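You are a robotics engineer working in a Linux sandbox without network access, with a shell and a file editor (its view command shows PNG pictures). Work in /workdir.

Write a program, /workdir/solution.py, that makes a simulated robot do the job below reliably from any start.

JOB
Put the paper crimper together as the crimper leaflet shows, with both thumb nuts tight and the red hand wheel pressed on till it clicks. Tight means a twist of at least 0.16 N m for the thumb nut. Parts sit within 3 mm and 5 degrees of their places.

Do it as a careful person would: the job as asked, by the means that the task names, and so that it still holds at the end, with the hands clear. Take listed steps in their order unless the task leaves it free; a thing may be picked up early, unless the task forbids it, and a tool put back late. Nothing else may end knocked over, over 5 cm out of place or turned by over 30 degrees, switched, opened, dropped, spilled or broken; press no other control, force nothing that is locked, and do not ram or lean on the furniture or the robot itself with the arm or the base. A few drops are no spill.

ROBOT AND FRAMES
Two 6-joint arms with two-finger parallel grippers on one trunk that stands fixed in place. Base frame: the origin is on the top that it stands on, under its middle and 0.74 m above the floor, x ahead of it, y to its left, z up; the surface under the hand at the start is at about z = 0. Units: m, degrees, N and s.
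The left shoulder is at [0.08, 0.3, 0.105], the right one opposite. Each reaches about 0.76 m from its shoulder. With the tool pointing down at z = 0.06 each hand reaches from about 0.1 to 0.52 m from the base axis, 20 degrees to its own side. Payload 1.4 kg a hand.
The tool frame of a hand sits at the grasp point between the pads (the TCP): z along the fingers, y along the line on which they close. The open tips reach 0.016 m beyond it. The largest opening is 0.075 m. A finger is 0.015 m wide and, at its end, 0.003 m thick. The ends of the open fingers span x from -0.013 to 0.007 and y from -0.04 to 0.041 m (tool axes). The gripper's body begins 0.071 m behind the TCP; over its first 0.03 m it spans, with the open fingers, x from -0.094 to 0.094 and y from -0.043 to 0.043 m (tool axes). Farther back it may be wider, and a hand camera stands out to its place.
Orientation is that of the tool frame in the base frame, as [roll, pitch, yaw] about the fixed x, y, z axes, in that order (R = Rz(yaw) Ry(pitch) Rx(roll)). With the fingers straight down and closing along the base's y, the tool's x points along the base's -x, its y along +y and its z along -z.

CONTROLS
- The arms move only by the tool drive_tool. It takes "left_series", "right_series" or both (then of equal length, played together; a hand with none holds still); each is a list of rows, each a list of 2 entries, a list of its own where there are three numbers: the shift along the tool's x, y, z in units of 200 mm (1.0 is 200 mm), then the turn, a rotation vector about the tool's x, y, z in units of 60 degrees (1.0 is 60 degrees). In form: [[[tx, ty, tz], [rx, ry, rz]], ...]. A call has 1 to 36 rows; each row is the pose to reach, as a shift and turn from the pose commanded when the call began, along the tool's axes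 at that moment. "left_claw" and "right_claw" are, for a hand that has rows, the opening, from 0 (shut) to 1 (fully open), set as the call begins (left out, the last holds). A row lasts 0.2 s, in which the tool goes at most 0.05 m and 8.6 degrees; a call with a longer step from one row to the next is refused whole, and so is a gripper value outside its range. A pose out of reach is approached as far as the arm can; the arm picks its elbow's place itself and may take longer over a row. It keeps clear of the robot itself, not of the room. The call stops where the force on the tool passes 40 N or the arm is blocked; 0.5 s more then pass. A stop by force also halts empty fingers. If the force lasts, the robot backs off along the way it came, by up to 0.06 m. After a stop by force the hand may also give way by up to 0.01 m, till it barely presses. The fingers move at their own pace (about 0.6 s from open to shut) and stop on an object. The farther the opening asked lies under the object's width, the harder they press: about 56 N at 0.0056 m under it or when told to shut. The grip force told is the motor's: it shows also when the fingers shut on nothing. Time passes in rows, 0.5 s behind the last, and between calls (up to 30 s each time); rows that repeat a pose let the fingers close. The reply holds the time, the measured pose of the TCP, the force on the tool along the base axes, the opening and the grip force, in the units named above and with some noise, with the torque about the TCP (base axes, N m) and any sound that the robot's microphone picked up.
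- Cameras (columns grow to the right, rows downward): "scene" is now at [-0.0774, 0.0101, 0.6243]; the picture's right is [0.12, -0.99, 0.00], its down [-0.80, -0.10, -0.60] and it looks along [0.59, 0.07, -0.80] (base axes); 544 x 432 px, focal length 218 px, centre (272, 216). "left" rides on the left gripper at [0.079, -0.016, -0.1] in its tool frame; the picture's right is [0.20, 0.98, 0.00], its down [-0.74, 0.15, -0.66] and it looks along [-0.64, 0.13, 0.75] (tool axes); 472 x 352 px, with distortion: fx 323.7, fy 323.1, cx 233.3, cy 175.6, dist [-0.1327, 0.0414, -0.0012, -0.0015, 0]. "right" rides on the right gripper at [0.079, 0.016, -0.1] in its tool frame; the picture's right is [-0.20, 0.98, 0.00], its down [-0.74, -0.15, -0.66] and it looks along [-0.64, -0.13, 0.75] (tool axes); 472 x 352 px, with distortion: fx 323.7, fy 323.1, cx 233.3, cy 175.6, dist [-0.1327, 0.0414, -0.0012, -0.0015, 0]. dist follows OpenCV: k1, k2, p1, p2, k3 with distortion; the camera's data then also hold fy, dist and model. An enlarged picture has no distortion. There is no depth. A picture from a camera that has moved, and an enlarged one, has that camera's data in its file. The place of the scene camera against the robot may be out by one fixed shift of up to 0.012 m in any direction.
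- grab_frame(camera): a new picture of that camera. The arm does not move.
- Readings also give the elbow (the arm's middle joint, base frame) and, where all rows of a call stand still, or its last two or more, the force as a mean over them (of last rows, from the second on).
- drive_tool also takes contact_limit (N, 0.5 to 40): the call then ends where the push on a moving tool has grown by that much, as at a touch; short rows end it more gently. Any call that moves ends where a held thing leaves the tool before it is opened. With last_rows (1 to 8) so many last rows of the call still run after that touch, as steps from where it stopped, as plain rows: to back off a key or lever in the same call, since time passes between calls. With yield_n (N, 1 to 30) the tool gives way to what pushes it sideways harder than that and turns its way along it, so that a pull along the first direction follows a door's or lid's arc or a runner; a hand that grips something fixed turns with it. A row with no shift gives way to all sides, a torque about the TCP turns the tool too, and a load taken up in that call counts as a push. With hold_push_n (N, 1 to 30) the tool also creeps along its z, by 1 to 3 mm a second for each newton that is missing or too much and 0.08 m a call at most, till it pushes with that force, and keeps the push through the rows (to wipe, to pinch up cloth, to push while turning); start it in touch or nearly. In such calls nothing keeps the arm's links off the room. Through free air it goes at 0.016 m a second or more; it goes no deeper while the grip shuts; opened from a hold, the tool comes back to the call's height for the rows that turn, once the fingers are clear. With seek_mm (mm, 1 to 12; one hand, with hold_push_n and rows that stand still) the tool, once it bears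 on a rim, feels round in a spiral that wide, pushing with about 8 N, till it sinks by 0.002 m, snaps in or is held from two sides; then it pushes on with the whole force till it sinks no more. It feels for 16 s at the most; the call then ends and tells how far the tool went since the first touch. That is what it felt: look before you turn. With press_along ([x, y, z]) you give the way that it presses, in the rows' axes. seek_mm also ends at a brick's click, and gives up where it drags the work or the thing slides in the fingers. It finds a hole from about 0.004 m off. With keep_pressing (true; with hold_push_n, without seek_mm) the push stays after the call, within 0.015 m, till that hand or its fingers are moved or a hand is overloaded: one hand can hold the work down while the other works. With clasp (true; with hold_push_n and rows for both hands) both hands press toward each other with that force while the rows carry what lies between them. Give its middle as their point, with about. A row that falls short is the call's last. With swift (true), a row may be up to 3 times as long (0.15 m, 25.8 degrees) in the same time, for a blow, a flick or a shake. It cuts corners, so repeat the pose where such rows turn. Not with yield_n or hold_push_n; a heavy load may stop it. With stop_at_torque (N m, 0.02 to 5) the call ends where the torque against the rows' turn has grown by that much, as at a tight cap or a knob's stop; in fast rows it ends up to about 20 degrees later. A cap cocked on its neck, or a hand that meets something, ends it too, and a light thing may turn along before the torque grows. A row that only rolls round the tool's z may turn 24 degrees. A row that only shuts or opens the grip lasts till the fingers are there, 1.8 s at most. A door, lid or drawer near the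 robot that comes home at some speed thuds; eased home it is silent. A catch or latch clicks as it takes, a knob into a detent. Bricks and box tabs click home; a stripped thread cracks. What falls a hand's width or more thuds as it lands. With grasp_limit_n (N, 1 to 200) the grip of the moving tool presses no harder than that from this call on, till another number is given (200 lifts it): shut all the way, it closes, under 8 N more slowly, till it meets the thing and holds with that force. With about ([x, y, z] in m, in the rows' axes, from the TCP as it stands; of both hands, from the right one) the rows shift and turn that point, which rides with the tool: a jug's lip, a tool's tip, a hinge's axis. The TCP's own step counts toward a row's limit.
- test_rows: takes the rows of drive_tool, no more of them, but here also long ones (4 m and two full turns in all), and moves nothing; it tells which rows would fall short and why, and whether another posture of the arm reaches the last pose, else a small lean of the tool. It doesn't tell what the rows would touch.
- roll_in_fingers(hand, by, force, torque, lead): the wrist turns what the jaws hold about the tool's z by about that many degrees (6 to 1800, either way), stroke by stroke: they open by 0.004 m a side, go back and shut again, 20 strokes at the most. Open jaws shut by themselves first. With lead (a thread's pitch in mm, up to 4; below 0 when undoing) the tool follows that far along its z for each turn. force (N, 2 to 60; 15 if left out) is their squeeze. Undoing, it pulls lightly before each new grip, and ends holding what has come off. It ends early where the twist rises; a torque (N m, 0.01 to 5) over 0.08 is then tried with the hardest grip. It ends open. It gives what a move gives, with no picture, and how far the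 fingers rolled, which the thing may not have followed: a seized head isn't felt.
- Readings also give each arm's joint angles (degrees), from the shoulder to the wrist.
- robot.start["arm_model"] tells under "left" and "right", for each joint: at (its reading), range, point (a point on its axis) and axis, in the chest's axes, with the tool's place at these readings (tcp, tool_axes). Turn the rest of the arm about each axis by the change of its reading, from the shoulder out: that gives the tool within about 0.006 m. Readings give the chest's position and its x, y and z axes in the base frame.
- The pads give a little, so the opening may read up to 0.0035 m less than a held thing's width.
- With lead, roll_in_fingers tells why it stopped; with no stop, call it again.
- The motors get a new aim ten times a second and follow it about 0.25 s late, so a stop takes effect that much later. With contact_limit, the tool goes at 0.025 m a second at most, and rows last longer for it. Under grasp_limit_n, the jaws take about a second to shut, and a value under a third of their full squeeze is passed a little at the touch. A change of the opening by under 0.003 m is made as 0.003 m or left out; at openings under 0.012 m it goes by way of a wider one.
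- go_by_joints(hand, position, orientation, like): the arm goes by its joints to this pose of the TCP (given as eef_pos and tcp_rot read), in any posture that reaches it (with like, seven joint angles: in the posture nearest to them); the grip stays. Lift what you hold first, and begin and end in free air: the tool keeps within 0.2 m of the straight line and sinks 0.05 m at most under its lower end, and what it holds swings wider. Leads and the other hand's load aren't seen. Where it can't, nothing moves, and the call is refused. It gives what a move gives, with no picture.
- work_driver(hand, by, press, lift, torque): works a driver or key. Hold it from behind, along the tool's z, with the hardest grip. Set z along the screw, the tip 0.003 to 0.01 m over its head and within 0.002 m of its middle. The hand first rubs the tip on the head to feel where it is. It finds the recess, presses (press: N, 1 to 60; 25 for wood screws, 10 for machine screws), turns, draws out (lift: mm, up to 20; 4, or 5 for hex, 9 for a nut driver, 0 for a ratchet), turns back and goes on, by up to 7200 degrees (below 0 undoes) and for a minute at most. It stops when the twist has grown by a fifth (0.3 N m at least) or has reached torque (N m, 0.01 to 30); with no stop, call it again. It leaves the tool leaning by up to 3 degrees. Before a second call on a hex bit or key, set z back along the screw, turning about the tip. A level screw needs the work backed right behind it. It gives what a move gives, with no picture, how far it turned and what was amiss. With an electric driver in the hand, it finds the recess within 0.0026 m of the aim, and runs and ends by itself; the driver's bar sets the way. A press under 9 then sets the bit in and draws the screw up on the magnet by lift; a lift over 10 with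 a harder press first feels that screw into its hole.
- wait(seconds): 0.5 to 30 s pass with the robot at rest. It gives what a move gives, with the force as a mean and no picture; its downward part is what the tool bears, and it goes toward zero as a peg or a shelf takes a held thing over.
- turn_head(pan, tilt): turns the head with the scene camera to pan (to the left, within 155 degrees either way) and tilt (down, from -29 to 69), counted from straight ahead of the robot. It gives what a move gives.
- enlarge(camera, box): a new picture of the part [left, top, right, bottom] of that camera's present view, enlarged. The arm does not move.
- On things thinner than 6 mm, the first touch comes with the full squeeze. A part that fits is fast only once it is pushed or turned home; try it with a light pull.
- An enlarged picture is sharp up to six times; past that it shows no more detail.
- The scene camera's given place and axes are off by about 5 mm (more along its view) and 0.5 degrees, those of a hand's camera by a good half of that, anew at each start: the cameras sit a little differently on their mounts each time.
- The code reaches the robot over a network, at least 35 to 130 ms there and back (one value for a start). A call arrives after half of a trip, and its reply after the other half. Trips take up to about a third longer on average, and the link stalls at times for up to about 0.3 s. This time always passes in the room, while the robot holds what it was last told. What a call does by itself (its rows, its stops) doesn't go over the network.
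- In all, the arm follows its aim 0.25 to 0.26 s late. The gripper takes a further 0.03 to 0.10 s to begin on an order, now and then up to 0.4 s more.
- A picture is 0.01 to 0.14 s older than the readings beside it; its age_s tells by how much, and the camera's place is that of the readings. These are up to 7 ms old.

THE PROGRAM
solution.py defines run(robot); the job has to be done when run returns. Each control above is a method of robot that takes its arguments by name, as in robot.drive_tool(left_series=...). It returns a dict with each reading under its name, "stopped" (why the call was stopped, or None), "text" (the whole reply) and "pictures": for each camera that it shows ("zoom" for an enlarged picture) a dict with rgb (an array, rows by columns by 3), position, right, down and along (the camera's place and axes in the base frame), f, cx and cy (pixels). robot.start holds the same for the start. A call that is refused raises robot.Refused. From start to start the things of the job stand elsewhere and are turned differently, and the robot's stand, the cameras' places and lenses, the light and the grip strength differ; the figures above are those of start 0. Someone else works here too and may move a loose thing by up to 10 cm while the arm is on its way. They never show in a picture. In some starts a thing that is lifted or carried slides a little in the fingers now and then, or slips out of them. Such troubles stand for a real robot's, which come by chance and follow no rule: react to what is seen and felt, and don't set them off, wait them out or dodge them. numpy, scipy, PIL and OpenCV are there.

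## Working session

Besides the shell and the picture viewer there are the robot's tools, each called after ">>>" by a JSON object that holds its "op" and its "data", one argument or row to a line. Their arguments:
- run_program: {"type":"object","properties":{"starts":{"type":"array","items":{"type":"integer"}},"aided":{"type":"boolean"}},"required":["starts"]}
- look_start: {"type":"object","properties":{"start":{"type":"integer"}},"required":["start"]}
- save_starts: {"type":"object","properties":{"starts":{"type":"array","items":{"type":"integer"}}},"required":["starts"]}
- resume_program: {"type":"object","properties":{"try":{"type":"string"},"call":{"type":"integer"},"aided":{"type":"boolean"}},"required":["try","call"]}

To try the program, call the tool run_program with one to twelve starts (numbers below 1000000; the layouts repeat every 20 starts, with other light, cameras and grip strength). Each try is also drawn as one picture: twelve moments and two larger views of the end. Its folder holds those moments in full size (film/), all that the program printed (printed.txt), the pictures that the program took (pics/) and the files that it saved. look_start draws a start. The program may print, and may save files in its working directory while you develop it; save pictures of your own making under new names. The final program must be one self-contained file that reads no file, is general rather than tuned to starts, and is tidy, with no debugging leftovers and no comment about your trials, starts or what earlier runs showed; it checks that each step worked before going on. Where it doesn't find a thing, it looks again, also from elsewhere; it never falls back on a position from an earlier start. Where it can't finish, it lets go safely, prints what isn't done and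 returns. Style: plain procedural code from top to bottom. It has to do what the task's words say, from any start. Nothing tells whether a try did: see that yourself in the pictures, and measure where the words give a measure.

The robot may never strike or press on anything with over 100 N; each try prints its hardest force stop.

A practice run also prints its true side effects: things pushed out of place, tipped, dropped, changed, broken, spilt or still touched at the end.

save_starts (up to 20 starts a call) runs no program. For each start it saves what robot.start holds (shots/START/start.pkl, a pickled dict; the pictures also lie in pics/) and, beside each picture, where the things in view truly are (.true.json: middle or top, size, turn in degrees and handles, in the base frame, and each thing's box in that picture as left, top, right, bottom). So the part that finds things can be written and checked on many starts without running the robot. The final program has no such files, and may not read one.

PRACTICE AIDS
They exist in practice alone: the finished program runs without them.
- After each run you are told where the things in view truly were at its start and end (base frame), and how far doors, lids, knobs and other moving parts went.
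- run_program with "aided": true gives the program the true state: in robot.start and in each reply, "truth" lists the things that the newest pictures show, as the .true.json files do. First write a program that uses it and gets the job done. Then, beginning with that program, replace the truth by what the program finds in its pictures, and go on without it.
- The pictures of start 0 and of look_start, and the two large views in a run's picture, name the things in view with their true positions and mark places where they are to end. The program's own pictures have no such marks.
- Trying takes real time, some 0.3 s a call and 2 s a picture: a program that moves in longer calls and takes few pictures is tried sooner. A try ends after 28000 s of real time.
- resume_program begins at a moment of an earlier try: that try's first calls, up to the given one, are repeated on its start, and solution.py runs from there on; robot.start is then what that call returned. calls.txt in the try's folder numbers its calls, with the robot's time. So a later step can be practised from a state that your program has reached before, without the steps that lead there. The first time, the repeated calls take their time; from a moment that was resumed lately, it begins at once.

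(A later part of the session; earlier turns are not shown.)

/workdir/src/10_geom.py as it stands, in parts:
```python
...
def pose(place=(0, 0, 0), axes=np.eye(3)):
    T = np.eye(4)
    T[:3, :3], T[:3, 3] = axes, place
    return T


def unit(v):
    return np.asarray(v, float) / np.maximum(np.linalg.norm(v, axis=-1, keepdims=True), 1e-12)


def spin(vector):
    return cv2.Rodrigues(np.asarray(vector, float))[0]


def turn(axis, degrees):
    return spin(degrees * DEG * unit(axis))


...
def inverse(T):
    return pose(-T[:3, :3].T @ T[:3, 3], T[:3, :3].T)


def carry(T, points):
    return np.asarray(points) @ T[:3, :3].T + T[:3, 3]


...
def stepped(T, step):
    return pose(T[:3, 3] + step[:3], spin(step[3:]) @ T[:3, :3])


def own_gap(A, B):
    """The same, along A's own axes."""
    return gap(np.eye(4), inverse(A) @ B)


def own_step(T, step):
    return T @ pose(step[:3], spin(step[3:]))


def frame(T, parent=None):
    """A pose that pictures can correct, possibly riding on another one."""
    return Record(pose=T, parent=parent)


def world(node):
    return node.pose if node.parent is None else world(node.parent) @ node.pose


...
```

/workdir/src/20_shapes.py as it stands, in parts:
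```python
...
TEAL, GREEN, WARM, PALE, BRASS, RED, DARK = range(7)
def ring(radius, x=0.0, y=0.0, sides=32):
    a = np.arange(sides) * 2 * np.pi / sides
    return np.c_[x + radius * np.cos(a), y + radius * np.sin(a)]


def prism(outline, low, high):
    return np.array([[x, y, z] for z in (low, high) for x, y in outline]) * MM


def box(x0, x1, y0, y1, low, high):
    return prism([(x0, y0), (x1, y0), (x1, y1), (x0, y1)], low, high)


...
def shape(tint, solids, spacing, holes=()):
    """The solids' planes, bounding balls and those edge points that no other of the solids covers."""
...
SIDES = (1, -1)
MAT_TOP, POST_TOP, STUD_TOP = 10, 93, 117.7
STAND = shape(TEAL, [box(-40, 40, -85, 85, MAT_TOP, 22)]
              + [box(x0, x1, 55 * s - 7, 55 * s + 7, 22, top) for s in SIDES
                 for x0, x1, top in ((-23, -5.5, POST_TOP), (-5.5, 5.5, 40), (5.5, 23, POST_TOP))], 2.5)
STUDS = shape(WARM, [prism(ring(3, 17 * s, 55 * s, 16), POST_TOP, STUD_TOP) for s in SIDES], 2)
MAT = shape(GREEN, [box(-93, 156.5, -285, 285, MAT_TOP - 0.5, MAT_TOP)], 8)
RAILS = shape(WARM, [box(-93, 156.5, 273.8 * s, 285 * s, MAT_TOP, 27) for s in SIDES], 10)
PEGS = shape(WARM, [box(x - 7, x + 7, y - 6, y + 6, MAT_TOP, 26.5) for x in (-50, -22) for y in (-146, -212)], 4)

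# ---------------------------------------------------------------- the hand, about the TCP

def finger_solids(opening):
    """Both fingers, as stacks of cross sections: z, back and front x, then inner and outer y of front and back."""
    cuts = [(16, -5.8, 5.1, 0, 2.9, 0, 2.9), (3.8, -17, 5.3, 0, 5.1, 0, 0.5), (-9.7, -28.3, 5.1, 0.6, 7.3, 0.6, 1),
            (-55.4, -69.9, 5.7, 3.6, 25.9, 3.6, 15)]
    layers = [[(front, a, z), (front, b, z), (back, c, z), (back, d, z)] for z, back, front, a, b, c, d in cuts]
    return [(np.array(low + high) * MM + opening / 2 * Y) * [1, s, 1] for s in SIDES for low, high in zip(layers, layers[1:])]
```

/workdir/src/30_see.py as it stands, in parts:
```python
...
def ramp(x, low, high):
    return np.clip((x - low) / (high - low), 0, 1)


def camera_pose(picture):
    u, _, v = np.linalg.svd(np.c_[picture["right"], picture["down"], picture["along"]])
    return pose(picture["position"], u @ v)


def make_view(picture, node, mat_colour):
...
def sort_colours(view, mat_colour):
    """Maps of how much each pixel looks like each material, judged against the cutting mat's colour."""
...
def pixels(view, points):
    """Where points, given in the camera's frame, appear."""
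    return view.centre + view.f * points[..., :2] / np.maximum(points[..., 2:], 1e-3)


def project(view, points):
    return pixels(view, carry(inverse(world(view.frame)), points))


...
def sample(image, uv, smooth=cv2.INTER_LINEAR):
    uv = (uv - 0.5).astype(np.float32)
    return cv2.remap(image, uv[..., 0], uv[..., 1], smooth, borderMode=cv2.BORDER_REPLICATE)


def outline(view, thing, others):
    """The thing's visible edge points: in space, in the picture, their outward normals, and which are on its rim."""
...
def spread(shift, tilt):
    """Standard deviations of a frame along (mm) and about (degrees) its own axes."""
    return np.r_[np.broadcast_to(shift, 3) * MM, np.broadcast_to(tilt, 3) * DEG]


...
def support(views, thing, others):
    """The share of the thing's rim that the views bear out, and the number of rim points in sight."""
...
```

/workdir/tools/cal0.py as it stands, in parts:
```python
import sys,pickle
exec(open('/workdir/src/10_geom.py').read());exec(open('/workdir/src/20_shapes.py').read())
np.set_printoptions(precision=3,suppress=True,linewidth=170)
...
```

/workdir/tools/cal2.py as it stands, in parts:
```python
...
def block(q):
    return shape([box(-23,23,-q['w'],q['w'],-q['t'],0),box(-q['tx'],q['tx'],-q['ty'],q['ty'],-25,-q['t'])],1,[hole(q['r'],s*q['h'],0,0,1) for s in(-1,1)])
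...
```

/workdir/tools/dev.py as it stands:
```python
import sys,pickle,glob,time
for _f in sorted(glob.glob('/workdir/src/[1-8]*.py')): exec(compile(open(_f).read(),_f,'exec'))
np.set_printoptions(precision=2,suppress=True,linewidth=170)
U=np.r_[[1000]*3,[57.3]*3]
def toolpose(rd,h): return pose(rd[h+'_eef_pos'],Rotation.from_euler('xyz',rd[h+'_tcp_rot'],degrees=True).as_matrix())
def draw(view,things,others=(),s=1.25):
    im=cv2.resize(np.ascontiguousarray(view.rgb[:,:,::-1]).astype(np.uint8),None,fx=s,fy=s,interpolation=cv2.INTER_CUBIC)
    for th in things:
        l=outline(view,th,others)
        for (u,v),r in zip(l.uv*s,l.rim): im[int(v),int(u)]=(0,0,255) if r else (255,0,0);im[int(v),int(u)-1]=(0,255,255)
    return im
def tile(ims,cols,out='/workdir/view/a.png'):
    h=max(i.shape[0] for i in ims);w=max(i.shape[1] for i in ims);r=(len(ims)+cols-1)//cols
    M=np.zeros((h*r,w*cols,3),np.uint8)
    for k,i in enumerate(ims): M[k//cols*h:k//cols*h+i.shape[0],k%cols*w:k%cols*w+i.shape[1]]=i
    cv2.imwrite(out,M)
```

```bash
cd /workdir && cat > src/40_kin.py <<'E'


# ---------------------------------------------------------------- the arms' kinematics (angles in radians)

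JOINTS = [0, 1, 3, 4, 5, 6]


def chain_of(start, name):
    model, chest = start["arm_model"][name], pose(start["chest position"], np.transpose(start["chest axes"]))
    at, limits, points, axes = (np.array(model[key], float)[JOINTS] for key in ("at", "range", "point", "axis"))
    u, _, v = np.linalg.svd(np.transpose(model["tool_axes"]))
    points, axes = carry(chest, points), unit(axes @ chest[:3, :3].T)
    wrist = points[5] + axes[5] * (axes[5] @ (points[4] - points[5]))
    return Record(at=at * DEG, limits=limits * DEG, points=points, axes=axes, wrist=wrist, tool=chest @ pose(model["tcp"], u @ v))


def forward(chain, q):
    """The tool's pose and the joints' axes and points at these joint angles."""
    T, axes, points = np.eye(4), [], []
    for axis, point, by in zip(chain.axes, chain.points, q - chain.at):
        axes.append(T[:3, :3] @ axis)
        points.append(carry(T, point))
        R = spin(axis * by)
        T = T @ pose(point - R @ point, R)
    return T @ chain.tool, np.array(axes), np.array(points)


def tool_rates(chain, q):
    """Shift and turn of the tool for a unit turn of each joint."""
    T, axes, points = forward(chain, q)
    return np.vstack([np.cross(axes, T[:3, 3] - points).T, axes.T])


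def swing(axis, a, b):
    return np.arctan2(np.linalg.det([axis, a, b]), a @ b - (a @ axis) * (b @ axis))


def joints_for(chain, T):
    """Joint angles that bring the tool to this pose, elbow up, or None where it is too far."""
    (a1, level, _, _, a5, a6), (p1, p2, p3, p4, _, _) = chain.axes, chain.points
    move = T @ inverse(chain.tool)
    q1 = swing(a1, chain.wrist - p1, carry(move, chain.wrist) - p1)
    back = spin(-q1 * a1)
    move = pose(p1 - back @ p1, back) @ move
    R = move[:3, :3]
    pitch = swing(level, np.cross(level, a6), np.cross(level, R @ a6))
    q5 = swing(a5, a6, spin(-pitch * level) @ R @ a6)
    q6 = swing(a6, a5, spin(-q5 * a5) @ spin(-pitch * level) @ R @ a5)
    reach = carry(move, chain.wrist) - spin(pitch * level) @ (chain.wrist - p4) - p2
    upper, fore = p3 - p2, p4 - p3
    bend = (reach @ reach - upper @ upper - fore @ fore) / (2 * np.linalg.norm(upper) * np.linalg.norm(fore))
    if abs(bend) > 1:
        return None
    q3 = np.arccos(bend) - swing(level, upper, fore)
    q2 = swing(level, upper + spin(q3 * level) @ fore, reach)
    middle = chain.limits.mean(1)
    return (chain.at + [q1, q2, q3, pitch - q2 - q3, q5, q6] - middle + np.pi) % (2 * np.pi) - np.pi + middle


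def leeway(chain, q):
    """Degrees to the nearest joint limit."""
    return -90 if q is None else min((q - chain.limits[:, 0]).min(), (chain.limits[:, 1] - q).min()) / DEG
E
cat > tools/k2.py <<'E'
from dev import *
st=pickle.load(open('/workdir/shots/0/start.pkl','rb'));C={h:chain_of(st,h) for h in('left','right')}
D=pickle.load(open('/workdir/view/k1.pkl','rb'))
E=[]
for d in D:
    c=C[d['h']];d['q']=joints_for(c,d['T0']);E.append(np.r_[d['q']/DEG-np.array(d['read'][d['h']+'_joint angles'])[JOINTS],gap(forward(c,d['q'])[0],d['T0'])*U])
    d['dq']=(joints_for(c,d['T'])-d['q'])/DEG
print(np.mean(E,0),np.std(E,0))
if __name__=='__main__':
  for d in D:
    if d['s'] in(5,23): print(d['s'],d['h'][0],(d['q']/DEG).round(0),d['dq'],'%.2f'%d['sp'][0])
E
cd tools && python3 k2.py
```

```text
[-0.07  0.05 -0.05 -0.   -0.03 -0.06  0.   -0.    0.    0.   -0.   -0.  ] [0.26 0.26 0.35 0.14 0.12 0.28 0.   0.01 0.   0.   0.   0.  ]
5 r [ 28. -15. 111.  69.  88. -17.] [-1.78  1.73 -0.86  2.34 -0.92 -4.69] 0.99
5 r [ 18.  -8. 108.  72.  71. -72.] [-1.22  2.28 -1.87  2.98 -0.67 -4.66] 0.80
5 r [ 23.   3.  94.  83.  78. -87.] [-1.5   2.52 -2.5   3.09 -0.81 -4.44] 0.62
5 r [ 42.  -8. 106.  70. 100.  40.] [-1.88  1.38 -0.42  1.87 -1.11 -5.19] 0.93
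5 r [40. -0. 97. 82. 96. 69.] [-1.39  1.47 -0.98  2.24 -0.77 -4.92] 0.96
5 r [ 49. -16. 121.  54. 101.  29.] [-2.26  1.4  -0.16  1.74 -1.35 -5.31] 0.91
5 r [ 32. -16. 123.  50.  73. -35.] [-1.53  1.86 -1.04  2.96 -1.   -4.88] 0.94
5 r [ 32.  -6. 102.  77.  86. -29.] [-1.55  1.74 -1.26  2.63 -0.81 -4.66] 0.82
5 r [ -1. -39. 132.  68.  62. -56.] [-0.49  2.6  -0.2   0.66 -1.21 -3.79] 0.91
5 r [ 10.  -8. 121.  61.  61. -78.] [-1.72  2.48 -1.96  3.19 -0.85 -4.93] 0.89
5 r [ 28. -15. 113.  67.  84. -18.] [-1.86  1.83 -0.9   2.36 -1.14 -4.89] 0.99
5 l [58. 14. 82. 69. 95. 12.] [ 0.66 -1.11  1.65 -0.67  0.6   2.  ] 0.99
5 l [ 50.  16.  81.  65.  79. -38.] [ 0.38 -1.51  2.18 -1.31  0.84  1.21] 0.95
5 l [ 50.  31.  56.  87.  80. -59.] [-0.06 -1.26  2.13 -1.45  0.41  1.28] 0.99
5 l [ 64.  31.  59.  83. 103.  61.] [ 0.66 -0.97  2.25 -1.49  0.24  1.79] 0.99
5 l [ 63.  33.  55.  87. 103.  68.] [ 1.   -0.95  2.31 -1.66  0.47  1.8 ] 0.96
5 l [ 68.  26.  76.  63. 107.  48.] [ 0.61 -0.35  1.67 -1.18  0.5   1.94] 0.84
5 l [ 59.  16.  90.  44.  86. -10.] [ 0.73 -1.01  1.83 -0.94  1.1   1.39] 0.88
5 l [58. 27. 62. 84. 88. -4.] [ 0.87 -1.22  2.1  -1.22  0.6   1.86] 0.98
5 l [ 58. -15. 123.  39.  89.  -1.] [ 0.98 -1.26  1.47 -0.64  0.94  1.36] 0.84
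5 l [ 45.   8. 106.  42.  71. -39.] [-0.05 -1.81  2.44 -1.33  0.6   0.81] 0.96
5 l [56. 17. 79. 69. 91. 10.] [ 0.55 -1.15  1.73 -0.89  0.58  1.79] 0.99
23 r [ 47.  -3. 103.  66.  92.   0.] [ 4.1  -3.22  2.28 -4.07  2.42  5.02] 0.99
23 r [ 37.   1.  99.  65.  75. -51.] [ 3.24 -4.09  3.34 -5.45  2.05  3.93] 0.85
23 r [ 38.  13.  82.  82.  79. -71.] [ 2.55 -3.67  3.72 -5.89  1.03  3.75] 0.77
23 r [ 56.   9.  89.  73. 102.  53.] [ 3.78 -2.3   2.36 -4.57  1.64  4.41] 0.94
23 r [53. 17. 76. 86. 96. 83.] [ 3.64 -2.93  3.32 -5.52  1.1   4.02] 0.99
23 r [ 61.   4. 103.  56. 105.  41.] [ 3.87 -1.71  1.46 -3.81  2.15  4.53] 0.86
23 r [ 49.  -1. 110.  43.  80. -20.] [ 4.16 -3.27  2.61 -5.04  3.51  4.38] 0.97
23 r [ 48.   6.  90.  77.  88. -14.] [ 3.97 -3.15  2.75 -5.02  1.62  4.71] 1.00
23 r [ 39. -34. 132.  50.  80. -16.] [ 6.32 -4.51  1.3  -3.03  4.62  6.04] 0.92
23 r [ 31.  -3. 118.  48.  65. -55.] [ 2.67 -5.14  4.17 -5.84  1.95  3.49] 0.97
23 r [ 45.  -2. 101.  65.  89.  -0.] [ 3.93 -3.36  2.36 -4.27  2.31  4.8 ] 0.99
23 l [ 47.  -4. 102.  66.  92.   1.] [ 0.86 -1.64  1.47 -0.65  0.63  1.69] 0.98
23 l [ 38.   2.  98.  66.  76. -51.] [ 0.2  -1.72  1.74 -1.1   0.53  0.69] 0.96
23 l [ 39.  13.  82.  82.  79. -70.] [-0.2  -1.12  1.18 -0.97  0.29  0.8 ] 0.98
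23 l [ 56.  10.  88.  73. 102.  53.] [ 1.21 -1.04  1.72 -1.43  0.65  1.91] 0.93
23 l [53. 17. 76. 86. 97. 83.] [ 1.42 -1.1   1.63 -1.66  0.72  1.75] 0.99
23 l [ 61.   5. 103.  56. 105.  41.] [ 1.05 -0.95  1.7  -1.3   0.63  1.77] 0.86
23 l [ 49.  -1. 110.  43.  81. -19.] [ 0.81 -1.55  1.68 -0.82  0.98  1.11] 0.82
23 l [ 48.   7.  88.  78.  88. -14.] [ 0.94 -1.42  1.4  -0.9   0.5   1.56] 0.97
23 l [ 39. -34. 132.  49.  80. -16.] [ 0.76 -2.11  1.28 -0.3   0.63  1.02] 0.81
23 l [ 32.  -3. 118.  48.  65. -54.] [-0.58 -2.1   2.05 -0.88  0.21 -0.02] 0.95
23 l [ 45.  -2. 100.  66.  89.  -1.] [ 0.81 -1.62  1.42 -0.69  0.61  1.6 ] 0.99
```

```bash
cd /workdir/tools && cat > k3.py <<'E'
from k2 import *
for s in (0,1,2):
    c=chain_of(pickle.load(open(f'/workdir/shots/{s}/start.pkl','rb')),'right')
    E=np.array([gap(forward(c,np.array(d['read']['right_joint angles'])[JOINTS]*DEG)[0],toolpose(d['read'],'right'))*U for d in D if d['h']=='right'])
    print('model',s,E.mean(0),E.std(0))
def torques(c,q):
    T,a,p=forward(c,q);w=carry(T,[-.044,0,-.165]);M=[((p[1]+p[2])/2,1.4,2),((p[2]+p[3])/2,1.0,3),((p[3]+w)/2,.45,4),(w,.4,5),(carry(T,[-.035,0,-.085]),.7,6)]
    return np.array([sum(m*9.8*a[j]@np.cross(x-p[j],-Z) for x,m,k in M if k>j) for j in range(6)])
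def feats(d,use):
    c=C[d['h']];J=tool_rates(c,d['q']);T=d['T0'];R=T[:3,:3];F=[];S=[]
    def add(m,sd): F.append(m);S.append(np.broadcast_to(sd,m.shape[1]))
    add(J,2*DEG)
    add(np.r_[np.eye(3),np.zeros((3,3))],5*MM)
    if 'base' in use: add(np.r_[np.cross(np.eye(3),T[:3,3]-c.points[0]).T,np.eye(3)],.3*DEG)
    if 'tool' in use: add(np.block([[R,0*R],[0*R,R]]),spread(1.5,.4))
    tq=torques(c,d['q'])
    if 'sag' in use: add(J*tq,np.array([1e-3,.1,.1,.4,.4,.4])*DEG)
    if 'sign' in use: add(J*np.tanh(tq/.05),.3*DEG)
    if 'dir' in use: add(J*d['dir'],.3*DEG)
    if 'gain' in use: add(J*(d['q']-c.at),.01)
    if 'sin' in use: add(J*np.sin(d['q']),.5*DEG);add(J*np.cos(d['q']),.5*DEG)
    return np.hstack(F)*np.concatenate(S),np.concatenate(S)
for i,d in enumerate(D): d['dir']=np.sign(d['q']-D[i-1]['q']) if i%11 else np.zeros(6)
W=1/spread(.5,.15)
for use in([],['tool'],['tool','base'],['tool','sag'],['tool','base','sag'],['tool','sag','sign'],['tool','sag','dir'],['tool','sag','gain'],['tool','sag','sin'],['tool','base','sag','dir','sin','sign']):
    L=[];X_=[]
    for g in range(8):
        G=D[g*11:g*11+11];A=[feats(d,use)[0] for d in G];b=[gap(d['T0'],d['T']) for d in G]
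        def sol(idx):
            a=np.vstack([A[i]*W[:,None] for i in idx]);y=np.concatenate([b[i]*W for i in idx]);return np.linalg.solve(a.T@a+np.eye(a.shape[1]),a.T@y)
        for k in range(11): L.append((b[k]-A[k]@sol([i for i in range(11) if i!=k]))*U)
        X_.append(sol(range(11))*feats(G[0],use)[1])
    print(use,np.sqrt((np.array(L)**2).mean(0)))
    if use in(['tool','sag'],['tool','sag','dir']): X_=np.array(X_);print(np.c_[X_[:,:6]/DEG,X_[:,6:9]/MM,X_[:,15:]/DEG])
E
python3 k3.py
```

```text
[-0.07  0.05 -0.05 -0.   -0.03 -0.06  0.   -0.    0.    0.   -0.   -0.  ] [0.26 0.26 0.35 0.14 0.12 0.28 0.   0.01 0.   0.   0.   0.  ]
model 0 [ 0.11 -0.14  0.06  0.01 -0.01  0.01] [0.22 0.19 0.21 0.06 0.05 0.05]
model 1 [-0.22  0.14  0.08  0.01 -0.    0.01] [0.22 0.2  0.21 0.06 0.05 0.06]
model 2 [ 0.2  -0.   -0.11  0.01 -0.01  0.02] [0.22 0.19 0.21 0.06 0.05 0.05]
[] [1.55 1.36 1.82 0.18 0.18 0.24]
['tool'] [1.26 0.96 1.38 0.17 0.2  0.24]
['tool', 'base'] [1.09 0.92 0.84 0.14 0.16 0.25]
['tool', 'sag'] [1.27 1.17 1.39 0.17 0.2  0.24]
[[ -0.24   0.14   0.65   1.17   0.65  -0.36   4.23   0.06   4.49   0.     0.04   0.11   0.31   0.04  -0.01]
 [ -0.24   0.05   0.32  -2.39   1.17  -0.72 -10.67  -0.83   4.25   0.     0.04   0.11   0.15   0.09  -0.  ]
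 [ -0.36  -0.22   0.52   1.87  -0.94  -3.39  11.26  -0.02   3.12   0.     0.01   0.13   0.47  -0.16  -0.  ]
 [ -0.53  -0.28   0.    -1.43   0.31   0.51  -7.82   0.06   2.18   0.     0.06   0.12   0.17  -0.01  -0.  ]
 [  0.06  -0.31   0.3   -3.09   1.86   0.63 -15.42   2.86   5.13   0.     0.07   0.09   0.14  -0.04  -0.01]
 [ -0.63   0.13   0.08   2.33  -0.39  -1.61   8.98  -0.32   0.82   0.     0.02   0.13   0.3    0.18  -0.  ]
 [ -0.22  -0.51  -0.15  -5.59   0.69   0.65 -24.77   2.81   3.97   0.     0.07   0.07   0.25   0.06   0.  ]
 [ -0.36  -0.06   0.2   -2.01   0.43   0.31  -7.77   0.09   3.45   0.     0.04   0.12   0.14   0.13  -0.01]]
['tool', 'base', 'sag'] [1.1  1.08 0.86 0.15 0.16 0.25]
['tool', 'sag', 'sign'] [1.25 1.18 1.4  0.17 0.21 0.24]
['tool', 'sag', 'dir'] [0.95 1.22 1.06 0.19 0.15 0.19]
[[ -0.07   0.45   1.89   0.7    0.76  -0.15   4.03  -1.3    5.01   0.     0.04  -0.06   0.11   0.09  -0.    -0.17  -0.16   0.1    0.1   -0.1    0.04]
 [ -0.09   0.26   1.28  -2.63   1.27  -0.53 -10.71   0.3    4.37   0.     0.04  -0.05  -0.07   0.07   0.    -0.17  -0.1    0.12   0.07  -0.12   0.  ]
 [ -0.2   -0.38   1.29   1.56  -0.88  -3.28  11.14  -0.53   3.95   0.     0.07   0.03   0.44  -0.37   0.01  -0.19  -0.1    0.07   0.08  -0.12  -0.07]
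 [ -0.22  -0.08   0.77  -1.6    0.44   0.81  -6.39   1.33   1.59   0.     0.05  -0.     0.02   0.03  -0.    -0.17  -0.15  -0.02   0.02  -0.14  -0.03]
 [  0.31  -0.09   1.05  -3.18   1.98   0.89 -14.63   1.62   3.96   0.     0.06  -0.05  -0.05  -0.01  -0.01  -0.2   -0.15   0.06   0.07  -0.16   0.01]
 [ -0.6    0.31   0.94   1.97  -0.32  -1.55   8.21   0.39   1.75   0.     0.03   0.     0.15   0.12  -0.    -0.15  -0.05   0.13   0.1   -0.1   -0.06]
 [ -0.1   -0.41   0.51  -5.82   0.77   0.78 -24.59   2.16   3.79   0.     0.07  -0.02   0.15  -0.01   0.    -0.15  -0.1    0.04   0.06  -0.12  -0.07]
 [ -0.17   0.1    1.19  -2.38   0.52   0.51  -7.53   1.08   3.57   0.     0.04  -0.01   0.04   0.09  -0.    -0.16  -0.17   0.03   0.08  -0.12   0.01]]
['tool', 'sag', 'gain'] [1.43 1.18 1.46 0.17 0.22 0.27]
['tool', 'sag', 'sin'] [1.35 1.13 1.55 0.17 0.22 0.32]
['tool', 'base', 'sag', 'dir', 'sin', 'sign'] [0.81 1.08 0.82 0.16 0.15 0.14]
```

```bash
cd /workdir/tools && cat > k4.py <<'E'
from k2 import *
from scipy.optimize import least_squares
def torques(c,q):
    T,a,p=forward(c,q);w=carry(T,[-.044,0,-.165]);M=[((p[1]+p[2])/2,1.4,2),((p[2]+p[3])/2,1.0,3),((p[3]+w)/2,.45,4),(w,.4,5),(carry(T,[-.035,0,-.085]),.7,6)]
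    return np.array([sum(m*9.8*a[j]@np.cross(x-p[j],-Z) for x,m,k in M if k>j) for j in range(6)])
for i,d in enumerate(D):
    d['dir']=np.sign(d['q']-D[i-1]['q']) if i%11 else np.sign(d['q']-joints_for(C[d['h']],pose([.33,.3*(1 if d['h']=='left' else -1),.16],turn(Y,170))))
    d['tq']=torques(C[d['h']],d['q']);d['r']=(np.cos(d['q'][1]),)
print(np.array([d['tq'] for d in D[:11]]))
W=1/spread(.5,.15)
def run(base,tool,common):
    sd=np.r_[np.array([.5,.5,.5,4,1.5,2])*DEG,spread(15,base),tool]
    def pred(d,x,k):
        c=C[d['h']];x=x*sd;q=d['q']+x[:6]+common*(k[:6]*d['tq']+k[6:12]*d['dir']*(np.abs(d['tq'])<.3)+k[12:]*np.tanh(d['tq']/.1))*DEG*.2
        B=pose(c.points[0])@own_step(np.eye(4),x[6:12])@pose(-c.points[0])
        return own_step(B@forward(c,q)[0],x[12:])
    def res(z): return np.r_[np.concatenate([gap(pred(d,z[18+18*(i//11):36+18*(i//11)],z[:18]),d['T'])*W for i,d in enumerate(D)]),z]
    z=np.zeros(18*9)
    for it in range(3):
        r=res(z);J=np.zeros((len(r),len(z)));J[528:]=np.eye(len(z))
        for k in range(18):
            e=np.zeros(len(z));e[k]=1e-3;J[:528,k]=(res(z+e)-r)[:528]/1e-3
            e=np.zeros(len(z));e[18+k::18]=1e-3;dd=(res(z+e)-r)[:528]/1e-3
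            for g in range(8):J[66*g:66*g+66,18+18*g+k]=dd[66*g:66*g+66]
        z-=np.linalg.lstsq(J,r,rcond=None)[0]
    r=(res(z)[:528].reshape(-1,6)/W*U);print('rms',np.sqrt((r**2).mean(0)),'common',z[:18]*.2)
    print(z[18:].reshape(8,18)*sd*np.r_[[57.3]*6,U,U])
    return r
r=run(.3,spread(1.5,.4),0)
r=run(.3,spread(1.5,.4),1)
print(r.reshape(4,2,11,6).mean(0)[0])
E
python3 k4.py
```

```text
[-0.07  0.05 -0.05 -0.   -0.03 -0.06  0.   -0.    0.    0.   -0.   -0.  ] [0.26 0.26 0.35 0.14 0.12 0.28 0.   0.01 0.   0.   0.   0.  ]
[[ 0.    4.89  5.39  0.35 -0.02  0.  ]
 [ 0.    5.74  5.38  0.32  0.09  0.  ]
 [ 0.    7.04  5.07  0.07  0.05 -0.  ]
 [ 0.    6.64  5.25  0.2  -0.07 -0.  ]
 [ 0.    7.32  5.    0.02 -0.   -0.  ]
 [ 0.    6.14  5.46  0.4  -0.1  -0.  ]
 [ 0.    5.33  5.76  0.7   0.07  0.  ]
 [ 0.    6.33  5.11  0.08  0.01 -0.  ]
 [ 0.    1.11  5.81  0.76  0.07  0.  ]
 [ 0.    5.02  5.37  0.41  0.19  0.  ]
 [ 0.    5.08  5.39  0.35  0.01 -0.  ]]
rms [0.76 0.69 0.59 0.12 0.11 0.22] common [0. 0. 0. 0. 0. 0. 0. 0. 0. 0. 0. 0. 0. 0. 0. 0. 0. 0.]
[[ -0.07   0.28   1.13   1.53  -0.36   0.07   9.14  -3.1    1.98  -0.78  -0.9   -0.03   0.51   1.49   0.21  -0.12   0.11  -0.08]
 [ -0.17   0.31   0.86  -2.26   0.33  -0.44  -7.4    1.56   3.14   0.58  -0.79   0.06   1.97  -1.49  -1.15  -0.06   0.06   0.1 ]
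 [ -0.09  -0.09   0.85   2.51  -1.4   -3.05  14.34  -2.33  -0.39  -0.43  -0.61  -0.03   1.65   0.26  -1.11  -0.05   0.11  -0.14]
 [ -0.38   0.3    0.75  -1.59  -0.55   0.8   -4.72   2.74   3.02   0.55  -0.82   0.14   2.77  -0.67  -0.83   0.05   0.19   0.  ]
 [ -0.04   0.35   0.79  -3.22   0.9    0.82 -13.     0.04   5.91  -0.67  -0.89  -0.02   0.78   0.8    0.39  -0.22   0.05  -0.01]
 [ -0.31   0.09   0.57   2.8   -0.94  -1.26  12.58   1.99  -2.45   0.53  -0.54   0.11   2.39  -1.21  -2.93   0.03   0.12   0.12]
 [ -0.29   0.26   0.32  -5.87   0.29   0.61 -25.07   1.64   4.28  -0.22  -0.44  -0.1    0.69  -0.38  -0.23  -0.02   0.07   0.05]
 [ -0.25   0.19   0.8   -1.87  -0.29   0.57  -4.88   2.23   2.3    0.52  -0.67   0.09   2.96  -0.82  -2.09   0.25   0.01   0.02]]
rms [0.52 0.59 0.56 0.11 0.09 0.15] common [ 0.    0.02  0.15 -0.05  0.17  0.   -0.16 -0.08 -0.   -0.01 -0.11 -0.08  0.    0.14 -0.03  0.14  0.03  0.02]
[[  0.     0.19   0.33   1.41  -0.38   0.17   9.65  -3.56   2.1   -0.69  -1.01   0.     0.48   1.46   0.25  -0.07   0.09  -0.07]
 [ -0.1    0.21   0.06  -2.37   0.31  -0.35  -6.87   2.     3.08   0.49  -0.9    0.04   1.92  -1.44  -1.26  -0.11   0.04   0.09]
 [ -0.08  -0.12   0.25   2.24  -1.43  -3.1   14.33  -2.26   0.58  -0.33  -0.79  -0.03   1.44   0.26  -0.78  -0.04   0.09  -0.14]
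 [ -0.28   0.13  -0.12  -1.65  -0.48   0.92  -3.94   2.98   2.66   0.43  -0.85   0.1    2.87  -0.52  -1.04  -0.     0.17  -0.01]
 [  0.02   0.23  -0.05  -3.29   0.95   0.9  -12.6   -0.14   5.58  -0.55  -0.94   0.01   0.77   0.73   0.13  -0.18   0.03  -0.  ]
 [ -0.28   0.04  -0.17   2.63  -0.99  -1.23  12.85   2.22  -2.11   0.43  -0.69   0.1    2.35  -1.22  -2.85   0.01   0.11   0.12]
 [ -0.23   0.16  -0.48  -5.99   0.29   0.68 -24.65   1.28   4.18  -0.13  -0.54  -0.08   0.62  -0.43  -0.43   0.02   0.05   0.05]
 [ -0.18   0.1    0.    -1.99  -0.3    0.66  -4.37   2.66   2.29   0.43  -0.78   0.06   2.91  -0.77  -2.15   0.2   -0.01   0.02]]
[[-0.58 -0.07 -0.09 -0.06 -0.04 -0.16]
 [ 0.22 -0.21  0.72  0.02 -0.01  0.05]
 [ 0.73  0.32  0.2   0.01  0.14  0.03]
 [ 0.28 -0.05 -0.95  0.01 -0.11  0.19]
 [-0.34 -0.56 -0.08  0.17  0.03  0.25]
 [ 0.66  0.21 -0.73 -0.12  0.01  0.13]
 [-0.74  0.34  0.6  -0.15 -0.   -0.2 ]
 [-0.5   0.57  0.16 -0.04 -0.07 -0.09]
 [ 0.49  0.66 -0.38  0.19  0.1  -0.03]
 [ 0.34 -1.13  0.11  0.09 -0.04  0.02]
 [-0.56 -0.09  0.45 -0.05  0.03 -0.19]]
```

```bash
cd /workdir && python3 - <<'E'
s=open('src/20_shapes.py').read()
i=s.index('# ---------------------------------------------------------------- the hand')
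s=s[:i]+'''# ---------------------------------------------------------------- the hand, about the TCP

def finger(side):
    """One finger beside its pad's plane, from cross sections: z, x of back and front, inner y, outer y of both."""
    cuts = [(16, -5.8, 5.1, 0, 2.9, 2.9), (3.8, -17, 5.3, 0, 5.1, 0.5), (-9.7, -28.3, 5.1, 0.6, 7.3, 1),
            (-55.4, -69.9, 5.7, 3.6, 25.9, 15)]
    layers = [[(front, inner, z), (front, a, z), (back, inner, z), (back, b, z)] for z, back, front, inner, a, b in cuts]
    return shape(DARK, [np.array(low + high) * [1, side, 1] * MM for low, high in zip(layers, layers[1:])], 1.5)


def knuckle(side):
    wedge = [(x, y * side, z) for x, z in ((6, -55), (-50, -36), (-94, -53), (-94, -80), (6, -80))
             for y in (2, 27 if z < -50 else 14)]
    return shape(DARK, [np.array(wedge) * MM], 8)


FINGERS = [finger(s) for s in SIDES]
KNUCKLES = [knuckle(s) for s in SIDES]
PALM = shape(DARK, [box(-94, 6, -45, 45, -101, -69), prism(ring(33, -44, 0, 8), -205, -101)], 10)
LENS = shape(DARK, [box(-14, 14, -14, 14, -26, 1.5)], 8)
'''
open('src/20_shapes.py','w').write(s)
E
cat > src/50_arm.py <<'E'


# ---------------------------------------------------------------- where a hand truly is

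FULL_OPENING = 75 * MM
PLAY = np.array([0.16, 0, 0, 0, 0.11, 0.08]) * DEG
FRICTION = np.array([0.6, 0.9, 0.9, 0.75, 0.75, 0.65]) * DEG
WANDER = np.array([0.12, 0.1, 0.1, 0.15, 0.12, 0.15]) * DEG


def read_pose(reading, name):
    return pose(reading[name + "_eef_pos"], Rotation.from_euler("xyz", reading[name + "_tcp_rot"], degrees=True).as_matrix())


def make_arm(start, name):
    """The errors are those of the joints' zeros, of the arm's foot, of the tool and of the joints' passing give."""
    chain, T = chain_of(start, name), read_pose(start, name)
    tool, q = frame(T), joints_for(chain, T)
    doubt = np.r_[np.array([0.5, 0.5, 0.6, 4, 1.5, 2]) * DEG, spread(15, 0.7), spread(2, 0.4), WANDER]
    arm = Record(name=name, side=1 if name == "left" else -1, chain=chain, tool=tool, q=q, command=T, play=np.zeros(6),
                 lead=np.array([-FRICTION, FRICTION]), errors=np.zeros(24), doubt=np.diag(doubt ** 2), opening=FULL_OPENING,
                 camera=frame(inverse(T) @ camera_pose(start["pictures"][name]), tool), held=None,
                 jaws=[frame(pose(s * FULL_OPENING / 2 * Y), tool) for s in SIDES])
    arm.things = list(zip(FINGERS + KNUCKLES, arm.jaws * 2)) + [(PALM, tool), (LENS, arm.camera)]
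    return arm


def foot_error(arm):
    return own_step(pose(arm.chain.points[0]), arm.errors[6:12]) @ pose(-arm.chain.points[0])


def joint_error(arm):
    return arm.errors[:6] + arm.errors[18:] + arm.play


def true_pose(arm, q):
    return own_step(foot_error(arm) @ forward(arm.chain, q + joint_error(arm))[0], arm.errors[12:18])


def readings_for(arm, T):
    """The joint readings at which the tool truly has this pose."""
    q = joints_for(arm.chain, inverse(foot_error(arm)) @ T @ inverse(own_step(np.eye(4), arm.errors[12:18])))
    return None if q is None else q - joint_error(arm)


def learn_pose(arm, seen):
    """Kalman step on the arm's errors from a tool pose found in a picture."""
    before = arm.errors
    for _ in range(3):
        T = true_pose(arm, arm.q)
        joints, foot = tool_rates(arm.chain, arm.q + joint_error(arm)), np.eye(6)
        foot[:3, 3:] = np.cross(np.eye(3), T[:3, 3] - arm.chain.points[0]).T
        rates = np.hstack([joints, foot, np.kron(np.eye(2), T[:3, :3]), joints])
        gain = arm.doubt @ rates.T @ np.linalg.inv(rates @ arm.doubt @ rates.T + np.diag(spread(0.15, 0.06) ** 2))
        arm.errors = before + gain @ (gap(T, seen) + rates @ (arm.errors - before))
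    arm.doubt = arm.doubt - gain @ rates @ arm.doubt
    arm.tool.pose = true_pose(arm, arm.q)


def take_reading(arm, reading):
    q = joints_for(arm.chain, read_pose(reading, arm.name))
    kept = np.r_[np.ones(18), np.exp(-np.abs(q - arm.q) / (2 * DEG))]
    arm.errors = arm.errors * kept
    arm.doubt = arm.doubt * np.outer(kept, kept) + np.diag(np.r_[np.full(18, 1e-9), WANDER ** 2 * (1.1 - kept[18:] ** 2)])
    arm.play = np.clip(arm.play - (q - arm.q), -PLAY, PLAY)
    arm.q, arm.opening, arm.reading = q, reading[arm.name + "_grip_width"], read_pose(reading, arm.name)
    arm.tool.pose = true_pose(arm, q)
    for s, jaw in zip(SIDES, arm.jaws):
        jaw.pose = pose(s * arm.opening / 2 * Y)


# ---------------------------------------------------------------- moving against the joints' friction

def call(cell, control, **arguments):
    reply = getattr(cell.robot, control)(**arguments)
    if "left_eef_pos" in reply:
        for arm in cell.arms:
            take_reading(arm, reply)
    return reply


def drive(cell, arm, aims, **options):
    """Sends the commanded poses as rows and keeps track of the command; returns the last reply."""
    for first in range(0, len(aims), 36):
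        steps = [own_gap(arm.command, T) for T in aims[first:first + 36]]
        rows = [[list(step[:3] / 0.2), list(step[3:] / DEG / 60)] for step in steps]
        reply = call(cell, "drive_tool", **{arm.name + "_series": rows}, **options)
        arm.command = arm.reading if reply["stopped"] else aims[first:first + 36][-1]
        if reply["stopped"]:
            break
    return reply


def follow(cell, arm, path, learn=True, **options):
    """Leads the joints through these readings, each ahead by its friction, and ends with their springs slack."""
    start, q, lead, aims = arm.q, arm.q, arm.lead.mean(0), []
    way = np.zeros(6)
    for target in path:
        way = np.where(np.abs(target - q) > 0.02 * DEG, np.sign(target - q), way)
        q, lead = target, arm.lead.mean(0) + way * (arm.lead[1] - arm.lead[0]) / 2
        aims.append(q + lead)
    aims += [q + lead] * 3 + [q + arm.lead.mean(0)]
    poses = [arm.command]
    for aim in aims:
        step = gap(poses[-1], forward(arm.chain, aim)[0])
        count = int(max(np.linalg.norm(step[:3]) / 0.045, np.linalg.norm(step[3:]) / (8 * DEG))) + 1
        poses += [stepped(poses[-1], step * (k + 1) / count) for k in range(count)]
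    reply = drive(cell, arm, poses[1:], **options)
    if learn and not reply["stopped"]:
        short = np.clip(q - arm.q, -0.6 * DEG, 0.6 * DEG) * (way != 0)
        arm.lead += short * np.where(np.outer([-1, 1], way) > 0, 0.6, 0.25)
    return reply


def between(arm, q0, q1, pace):
    """Readings from q0 to q1 that start and end softly, at about pace metres a row."""
    length = max(np.abs(q1 - q0).max() * 0.22, np.linalg.norm(gap(true_pose(arm, q0), true_pose(arm, q1))[:3]))
    count = int(1.4 * length / pace) + 1
    return [q0 + (q1 - q0) * (0.5 - 0.5 * np.cos(np.pi * (k + 1) / count)) for k in range(count)]
E
cat > src/55_look.py <<'E'


# ---------------------------------------------------------------- looking

def mat_colour_in(view, guess):
    """The cutting mat's colour: the cluster of pixels next to the guess, or the guess if too little mat shows."""
    colours, found = view.chroma[::3, ::3].reshape(-1, 3), np.array(guess)
    for _ in range(4):
        near = (np.abs(colours - found) < [0.07, 0.12, 0.6]).all(1)
        if near.mean() < 0.04:
            return np.array(guess)
        found = np.median(colours[near], axis=0)
    return found if (np.abs(found - guess) < [0.1, 0.13, 1]).all() else np.array(guess)


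def photo(cell, arm=None, points=None):
    """A view from a hand's camera, or else the scene camera, enlarged so far as still to show the points."""
    name, node = (arm.name, arm.camera) if arm else ("scene", cell.eye)
    lens = cell.lenses[name]
    middle, half = lens.size / 2, lens.size / 2
    if points is not None:
        uv = pixels(lens, carry(inverse(world(node)), points))
        half = lens.size / 2 * np.clip(((uv.max(0) - uv.min(0)) / lens.size).max(), 1 / 6, 1)
        middle = np.clip((uv.max(0) + uv.min(0)) / 2, half, lens.size - half)
    corners = [int(round(v)) for v in np.r_[middle - half, middle + half]]
    view = make_view(call(cell, "enlarge", camera=name, box=corners)["pictures"]["zoom"], node, cell.mat_colour)
    lens.mat_colour = mat_colour_in(view, lens.mat_colour)
    sort_colours(view, lens.mat_colour)
    return view


def around(point, radius):
    return np.asarray(point) + radius * np.vstack([np.eye(3), -np.eye(3)])


def find_board(cell, picture):
    """Finds the board in the scene camera's picture and corrects that camera's pose by it."""
    view = make_view(picture, cell.eye, (0, 0, 0))
    grid = np.stack(np.meshgrid(np.arange(0.05, 0.65, 0.004), np.arange(-0.6, 0.6, 0.004), MAT_TOP * MM, indexing="ij"), -1)[:, :, 0]
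    colours = sample(view.chroma, project(view, grid))
    greenish = colours[(colours[..., 0] < 0.02) & (colours[..., 0] > -0.3) & (colours[..., 2] > 3.8)]
    cell.mat_colour = np.median(greenish, axis=0)
    sort_colours(view, cell.mat_colour)
    green, best = 1 - 2 * sample(view.tints[WARM], project(view, grid)), (-np.inf,)
    for yaw in range(-24, 25, 3):
        local = np.stack(np.meshgrid(*[np.arange(-80, 81) * 4 * MM] * 2, 0, indexing="ij"), -1)[:, :, 0] @ turn(Z, yaw)
        outside = np.maximum(np.abs(local[..., 0] - 32 * MM) - 125 * MM, np.abs(local[..., 1]) - 274 * MM)
        score = cv2.filter2D(green, -1, np.float32(np.where(outside < 0, 1, 0) - 2 * ((outside > 0) & (outside < 0.02))))
        best = max(best, (score.max(), yaw, tuple(grid.reshape(-1, 3)[score.argmax()] * [1, 1, 0])))
    cell.stand.pose = pose(best[2], turn(Z, best[1]))
    for lens in cell.lenses.values():
        lens.mat_colour = cell.mat_colour
    views = [photo(cell, None, carry(cell.stand.pose, form.edges[:, :3] * 1.25)) for form in (MAT, STAND)]
    fit(views, cell.fixture[:2], cell.fixture, [(cell.stand, spread((8, 8, 0.01), (0.01, 0.01, 3)))], rough=True)
    for size in (1, 0.3):
        fit(views, cell.fixture, cell.fixture, [(cell.eye, size * spread(8, 0.6))])
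    return support(views, cell.fixture[0], cell.fixture)[0] > 0.5


def surroundings(cell):
    return cell.fixture + [thing for part in cell.parts if part.known for thing in part.things]


def blockers(cell, arm=None):
    """All that may hide a thing from a hand's camera or from the scene camera."""
    return surroundings(cell) + (arm.things[:-1] if arm else [thing for other in cell.arms for thing in other.things])


def learn_mount(cell, arm):
    """Corrects the hand camera's place on its mount by the open fingers."""
    views = [photo(cell, arm), photo(cell, arm, box(-25, 8, -48, 48, -12, 18) @ arm.tool.pose[:3, :3].T + arm.tool.pose[:3, 3])]
    for view in views:
        view.tints[DARK] = ramp(np.percentile(view.chroma[..., 2], 75) - view.chroma[..., 2], 0.2, 0.5)
    fit(views, arm.things[:2], arm.things[2:-1], [(arm.camera, spread(3, 0.3))], rough=True)
    return min(support(views, thing, arm.things[:-1])[0] for thing in arm.things[:2]) > 0.5


def locate_hand(cell, arm, views, size=1.0):
    """Finds the hand's true pose from the stand and the board in its camera's views."""
    others = blockers(cell, arm)
    for rough in (False, True) if size <= 1 else (True,):
        arm.tool.pose = true_pose(arm, arm.q)
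        if rough:
            fit(views[:1], cell.fixture[:2], others, [(arm.tool, max(size, 2) * spread(2.5, 0.7))], rough=True)
        fit(views, cell.fixture, others, [(arm.tool, spread(2.5, 0.7))])
        share, count = support(views, cell.fixture[0], others)
        if share > 0.6 and count > 60:
            seen = arm.tool.pose
            learn_pose(arm, seen)
            arm.tool.pose = seen
            return True
    arm.tool.pose = true_pose(arm, arm.q)
    return False


def make_cell(robot):
    start, stand = robot.start, frame(np.eye(4))
    lenses = {name: Record(f=p["f"], centre=np.array([p["cx"], p["cy"]]), size=np.array(p["rgb"].shape[1::-1]))
              for name, p in start["pictures"].items()}
    return Record(robot=robot, stand=stand, eye=frame(camera_pose(start["pictures"]["scene"])), lenses=lenses, parts=[],
                  arms=[make_arm(start, name) for name in ("left", "right")],
                  fixture=[(form, stand) for form in (STAND, MAT, STUDS, RAILS, PEGS)])


def hand_axes(heading, pitch):
    """Fingers down and the camera looking toward the heading; pitch leans the fingers that way."""
    return turn(Z, heading) @ turn(Y, 180 - pitch)
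E
cat > exp/dbg.py <<'E'


import pickle, time
np.set_printoptions(precision=2,suppress=True,linewidth=170)
U=np.r_[[1000]*3,[57.3]*3]
def draw(view,things,others=(),s=1.25):
    im=cv2.resize(np.ascontiguousarray(view.rgb[:,:,::-1]).astype(np.uint8),None,fx=s,fy=s,interpolation=cv2.INTER_CUBIC)
    for th in things:
        l=outline(view,th,others)
        for (u,v),r in zip(l.uv*s,l.rim): im[int(v),int(u)]=(0,0,255) if r else (255,0,0);im[int(v),int(u)-1]=(0,255,255)
    return im
E
cat > exp/e5.py <<'E'
def run(robot):
    cell=make_cell(robot)
    print(find_board(cell,robot.start['pictures']['scene']),gap(np.eye(4),cell.stand.pose)*U,gap(camera_pose(robot.start['pictures']['scene']),cell.eye.pose)*U)
    S=cell.stand.pose;arm=cell.arms[1];M0=arm.camera.pose
    print(learn_mount(cell,arm),own_gap(M0,arm.camera.pose)*U)
    def go(T,size=1):
        q=readings_for(arm,T);follow(cell,arm,between(arm,arm.q,q,0.035))
        a=(arm.q-q)/DEG;P=arm.tool.pose;ok=locate_hand(cell,arm,[photo(cell,arm)],size)
        print(ok,'dq',a,'vis',gap(P,arm.tool.pose)*U,'err',gap(T,arm.tool.pose)*U)
    go(pose([.3,-.27,.19],hand_axes(30,20)),4)
    go(S@pose([0,-.11,.18],hand_axes(60,20)),4)
    go(S@pose([0,-.06,.16],hand_axes(90,20)),2)
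    T=S@pose([0,-.075,.14],hand_axes(85,20))
    go(T);go(T)
    rng=np.random.default_rng(1);LOG=[];q0=arm.q.copy()
    for i in range(60):
        j=[0,4,3,1,5,2][i//10];d=np.zeros(6)
        d[j]=rng.uniform(.08,.6)*DEG*(rng.choice([-1,1]) if abs(arm.q[j]-q0[j])<.5*DEG else -np.sign(arm.q[j]-q0[j]))
        qa,Ta=arm.q,arm.tool.pose;follow(cell,arm,[arm.q+d])
        ok=locate_hand(cell,arm,[photo(cell,arm)])
        J=tool_rates(arm.chain,arm.q+joint_error(arm));W=1/spread(.1,.05);g=gap(Ta,arm.tool.pose);a=J[:,j]*W
        LOG.append((j,d[j]/DEG,(arm.q-qa)/DEG,a@(g*W)/(a@a)/DEG,(g-J[:,j]*(a@(g*W)/(a@a)))*U,arm.lead[:,j]/DEG,ok))
        pickle.dump(LOG,open('log.pkl','wb'))
E
cat > mk.sh <<'E'
#!/bin/bash
cd /workdir; if [ -z "$1" ]; then cat src/*.py > solution.py; else cat src/*.py exp/dbg.py exp/$1.py > solution.py; fi; python3 -m py_compile solution.py && python3 -m pyflakes solution.py 2>/dev/null | head
E
chmod +x mk.sh; ./mk.sh e5
cat > /tmp/t.py <<'E'
import sys;sys.path.insert(0,'/workdir/tools')
from dev import *
class R:
    def __init__(s,n): s.start=pickle.load(open(f'/workdir/shots/{n}/start.pkl','rb'))
    def enlarge(s,camera,box):
        p=dict(s.start['pictures'][camera]);k=p['rgb'].shape[1]/(box[2]-box[0])
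        p['rgb']=cv2.resize(p['rgb'][box[1]:box[3],box[0]:box[2]],None,fx=k,fy=k,interpolation=cv2.INTER_CUBIC);p['f']*=k;p['cx']=(p['cx']-box[0])*k;p['cy']=(p['cy']-box[1])*k
        return {'pictures':{'zoom':p}}
for n in range(20):
    r=R(n);cell=make_cell(r);t=time.time()
    print(n,find_board(cell,r.start['pictures']['scene']),gap(np.eye(4),cell.stand.pose)*U,gap(camera_pose(r.start['pictures']['scene']),cell.eye.pose)*U,cell.mat_colour,'%.1f'%(time.time()-t))
E
python3 /tmp/t.py
```

```text
0 True [313.08 -44.48  -0.     0.     0.     0.31] [-2.28  1.57  6.67 -0.14  0.12  0.04] [-0.1  -0.14  4.57] 1.1
1 True [314.67  -1.05   0.     0.    -0.    -0.33] [ 2.18  1.94 -3.5  -0.16  0.   -0.09] [-0.09 -0.12  4.56] 1.1
2 True [292.3  -51.91  -0.     0.     0.    -0.02] [-6.37  3.01 -1.52 -0.25 -0.52 -0.08] [-0.13 -0.14  4.51] 1.0
3 True [292.15 -14.07  -0.    -0.     0.    -0.3 ] [-3.92 -5.8  -3.67  0.39 -0.43  0.23] [-0.16 -0.09  4.47] 1.0
4 True [304.2   -6.54  -0.    -0.     0.     0.23] [-6.74 -0.52  6.13  0.02 -0.25  0.05] [-0.17 -0.04  4.68] 0.9
5 True [308.16 -92.93  -0.     0.     0.    -0.19] [-2.76  8.88  0.95 -0.66 -0.15 -0.29] [-0.15 -0.11  4.71] 1.1
6 True [291.28  -0.02   0.     0.     0.     0.03] [-1.19  2.53 -2.98 -0.17 -0.21 -0.1 ] [-0.11 -0.14  4.56] 1.0
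7 True [305.17   8.75   0.     0.    -0.     0.12] [ 1.09  2.19 -7.15 -0.16 -0.24 -0.09] [-0.13 -0.13  4.68] 1.0
8 True [316.02   4.61  -0.     0.     0.     0.3 ] [-5.43 -0.36 13.1   0.05  0.13  0.  ] [-0.12 -0.1   4.59] 0.9
9 True [300.81  -5.92  -0.     0.     0.    -0.47] [-2.3   0.81  2.66 -0.07 -0.06 -0.02] [-0.05 -0.17  4.51] 0.9
10 True [ 312.65 -106.84   -0.      0.      0.     -0.09] [-1.06  3.68  3.37 -0.27  0.06 -0.09] [-0.15 -0.14  4.6 ] 1.1
11 True [308.    55.75   0.    -0.    -0.01  -0.31] [ 5.5  -0.92 -1.23  0.09  0.33  0.05] [-0.17 -0.05  4.63] 1.0
12 True [312.11   7.31  -0.     0.    -0.    -0.25] [ 1.95  1.48  3.12 -0.12  0.26 -0.05] [-0.09 -0.2   4.63] 1.0
13 True [256.15  -2.52  -0.     0.     0.     0.09] [-4.35  4.72  6.45 -0.42 -0.08 -0.06] [-0.13 -0.11  4.62] 0.9
14 True [306.98   6.52  -0.     0.     0.     0.33] [-2.78 -3.29 -0.97  0.23 -0.24  0.14] [-0.12 -0.12  4.51] 1.0
15 True [310.67  -4.53   0.    -0.    -0.    -0.29] [ 2.03  1.31 -1.64 -0.1   0.07 -0.06] [-0.12 -0.09  4.46] 1.0
16 True [315.85 -11.37  -0.    -0.     0.    -0.13] [-4.76 -3.51  3.57  0.27 -0.18  0.16] [-0.13 -0.12  4.72] 1.1
17 True [311.67  -0.49   0.     0.    -0.    -0.34] [ 3.67  5.02 -3.37 -0.38  0.1  -0.22] [-0.09 -0.14  4.82] 1.0
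18 True [299.42  48.74   0.    -0.    -0.     0.32] [ 5.06 -3.46 -0.44  0.26  0.34  0.12] [-0.17 -0.06  4.63] 1.0
19 True [306.52  -7.17   0.     0.    -0.    -0.59] [-1.09 -2.06 -4.1   0.15 -0.25  0.08] [-0.14 -0.13  4.56] 1.0
```

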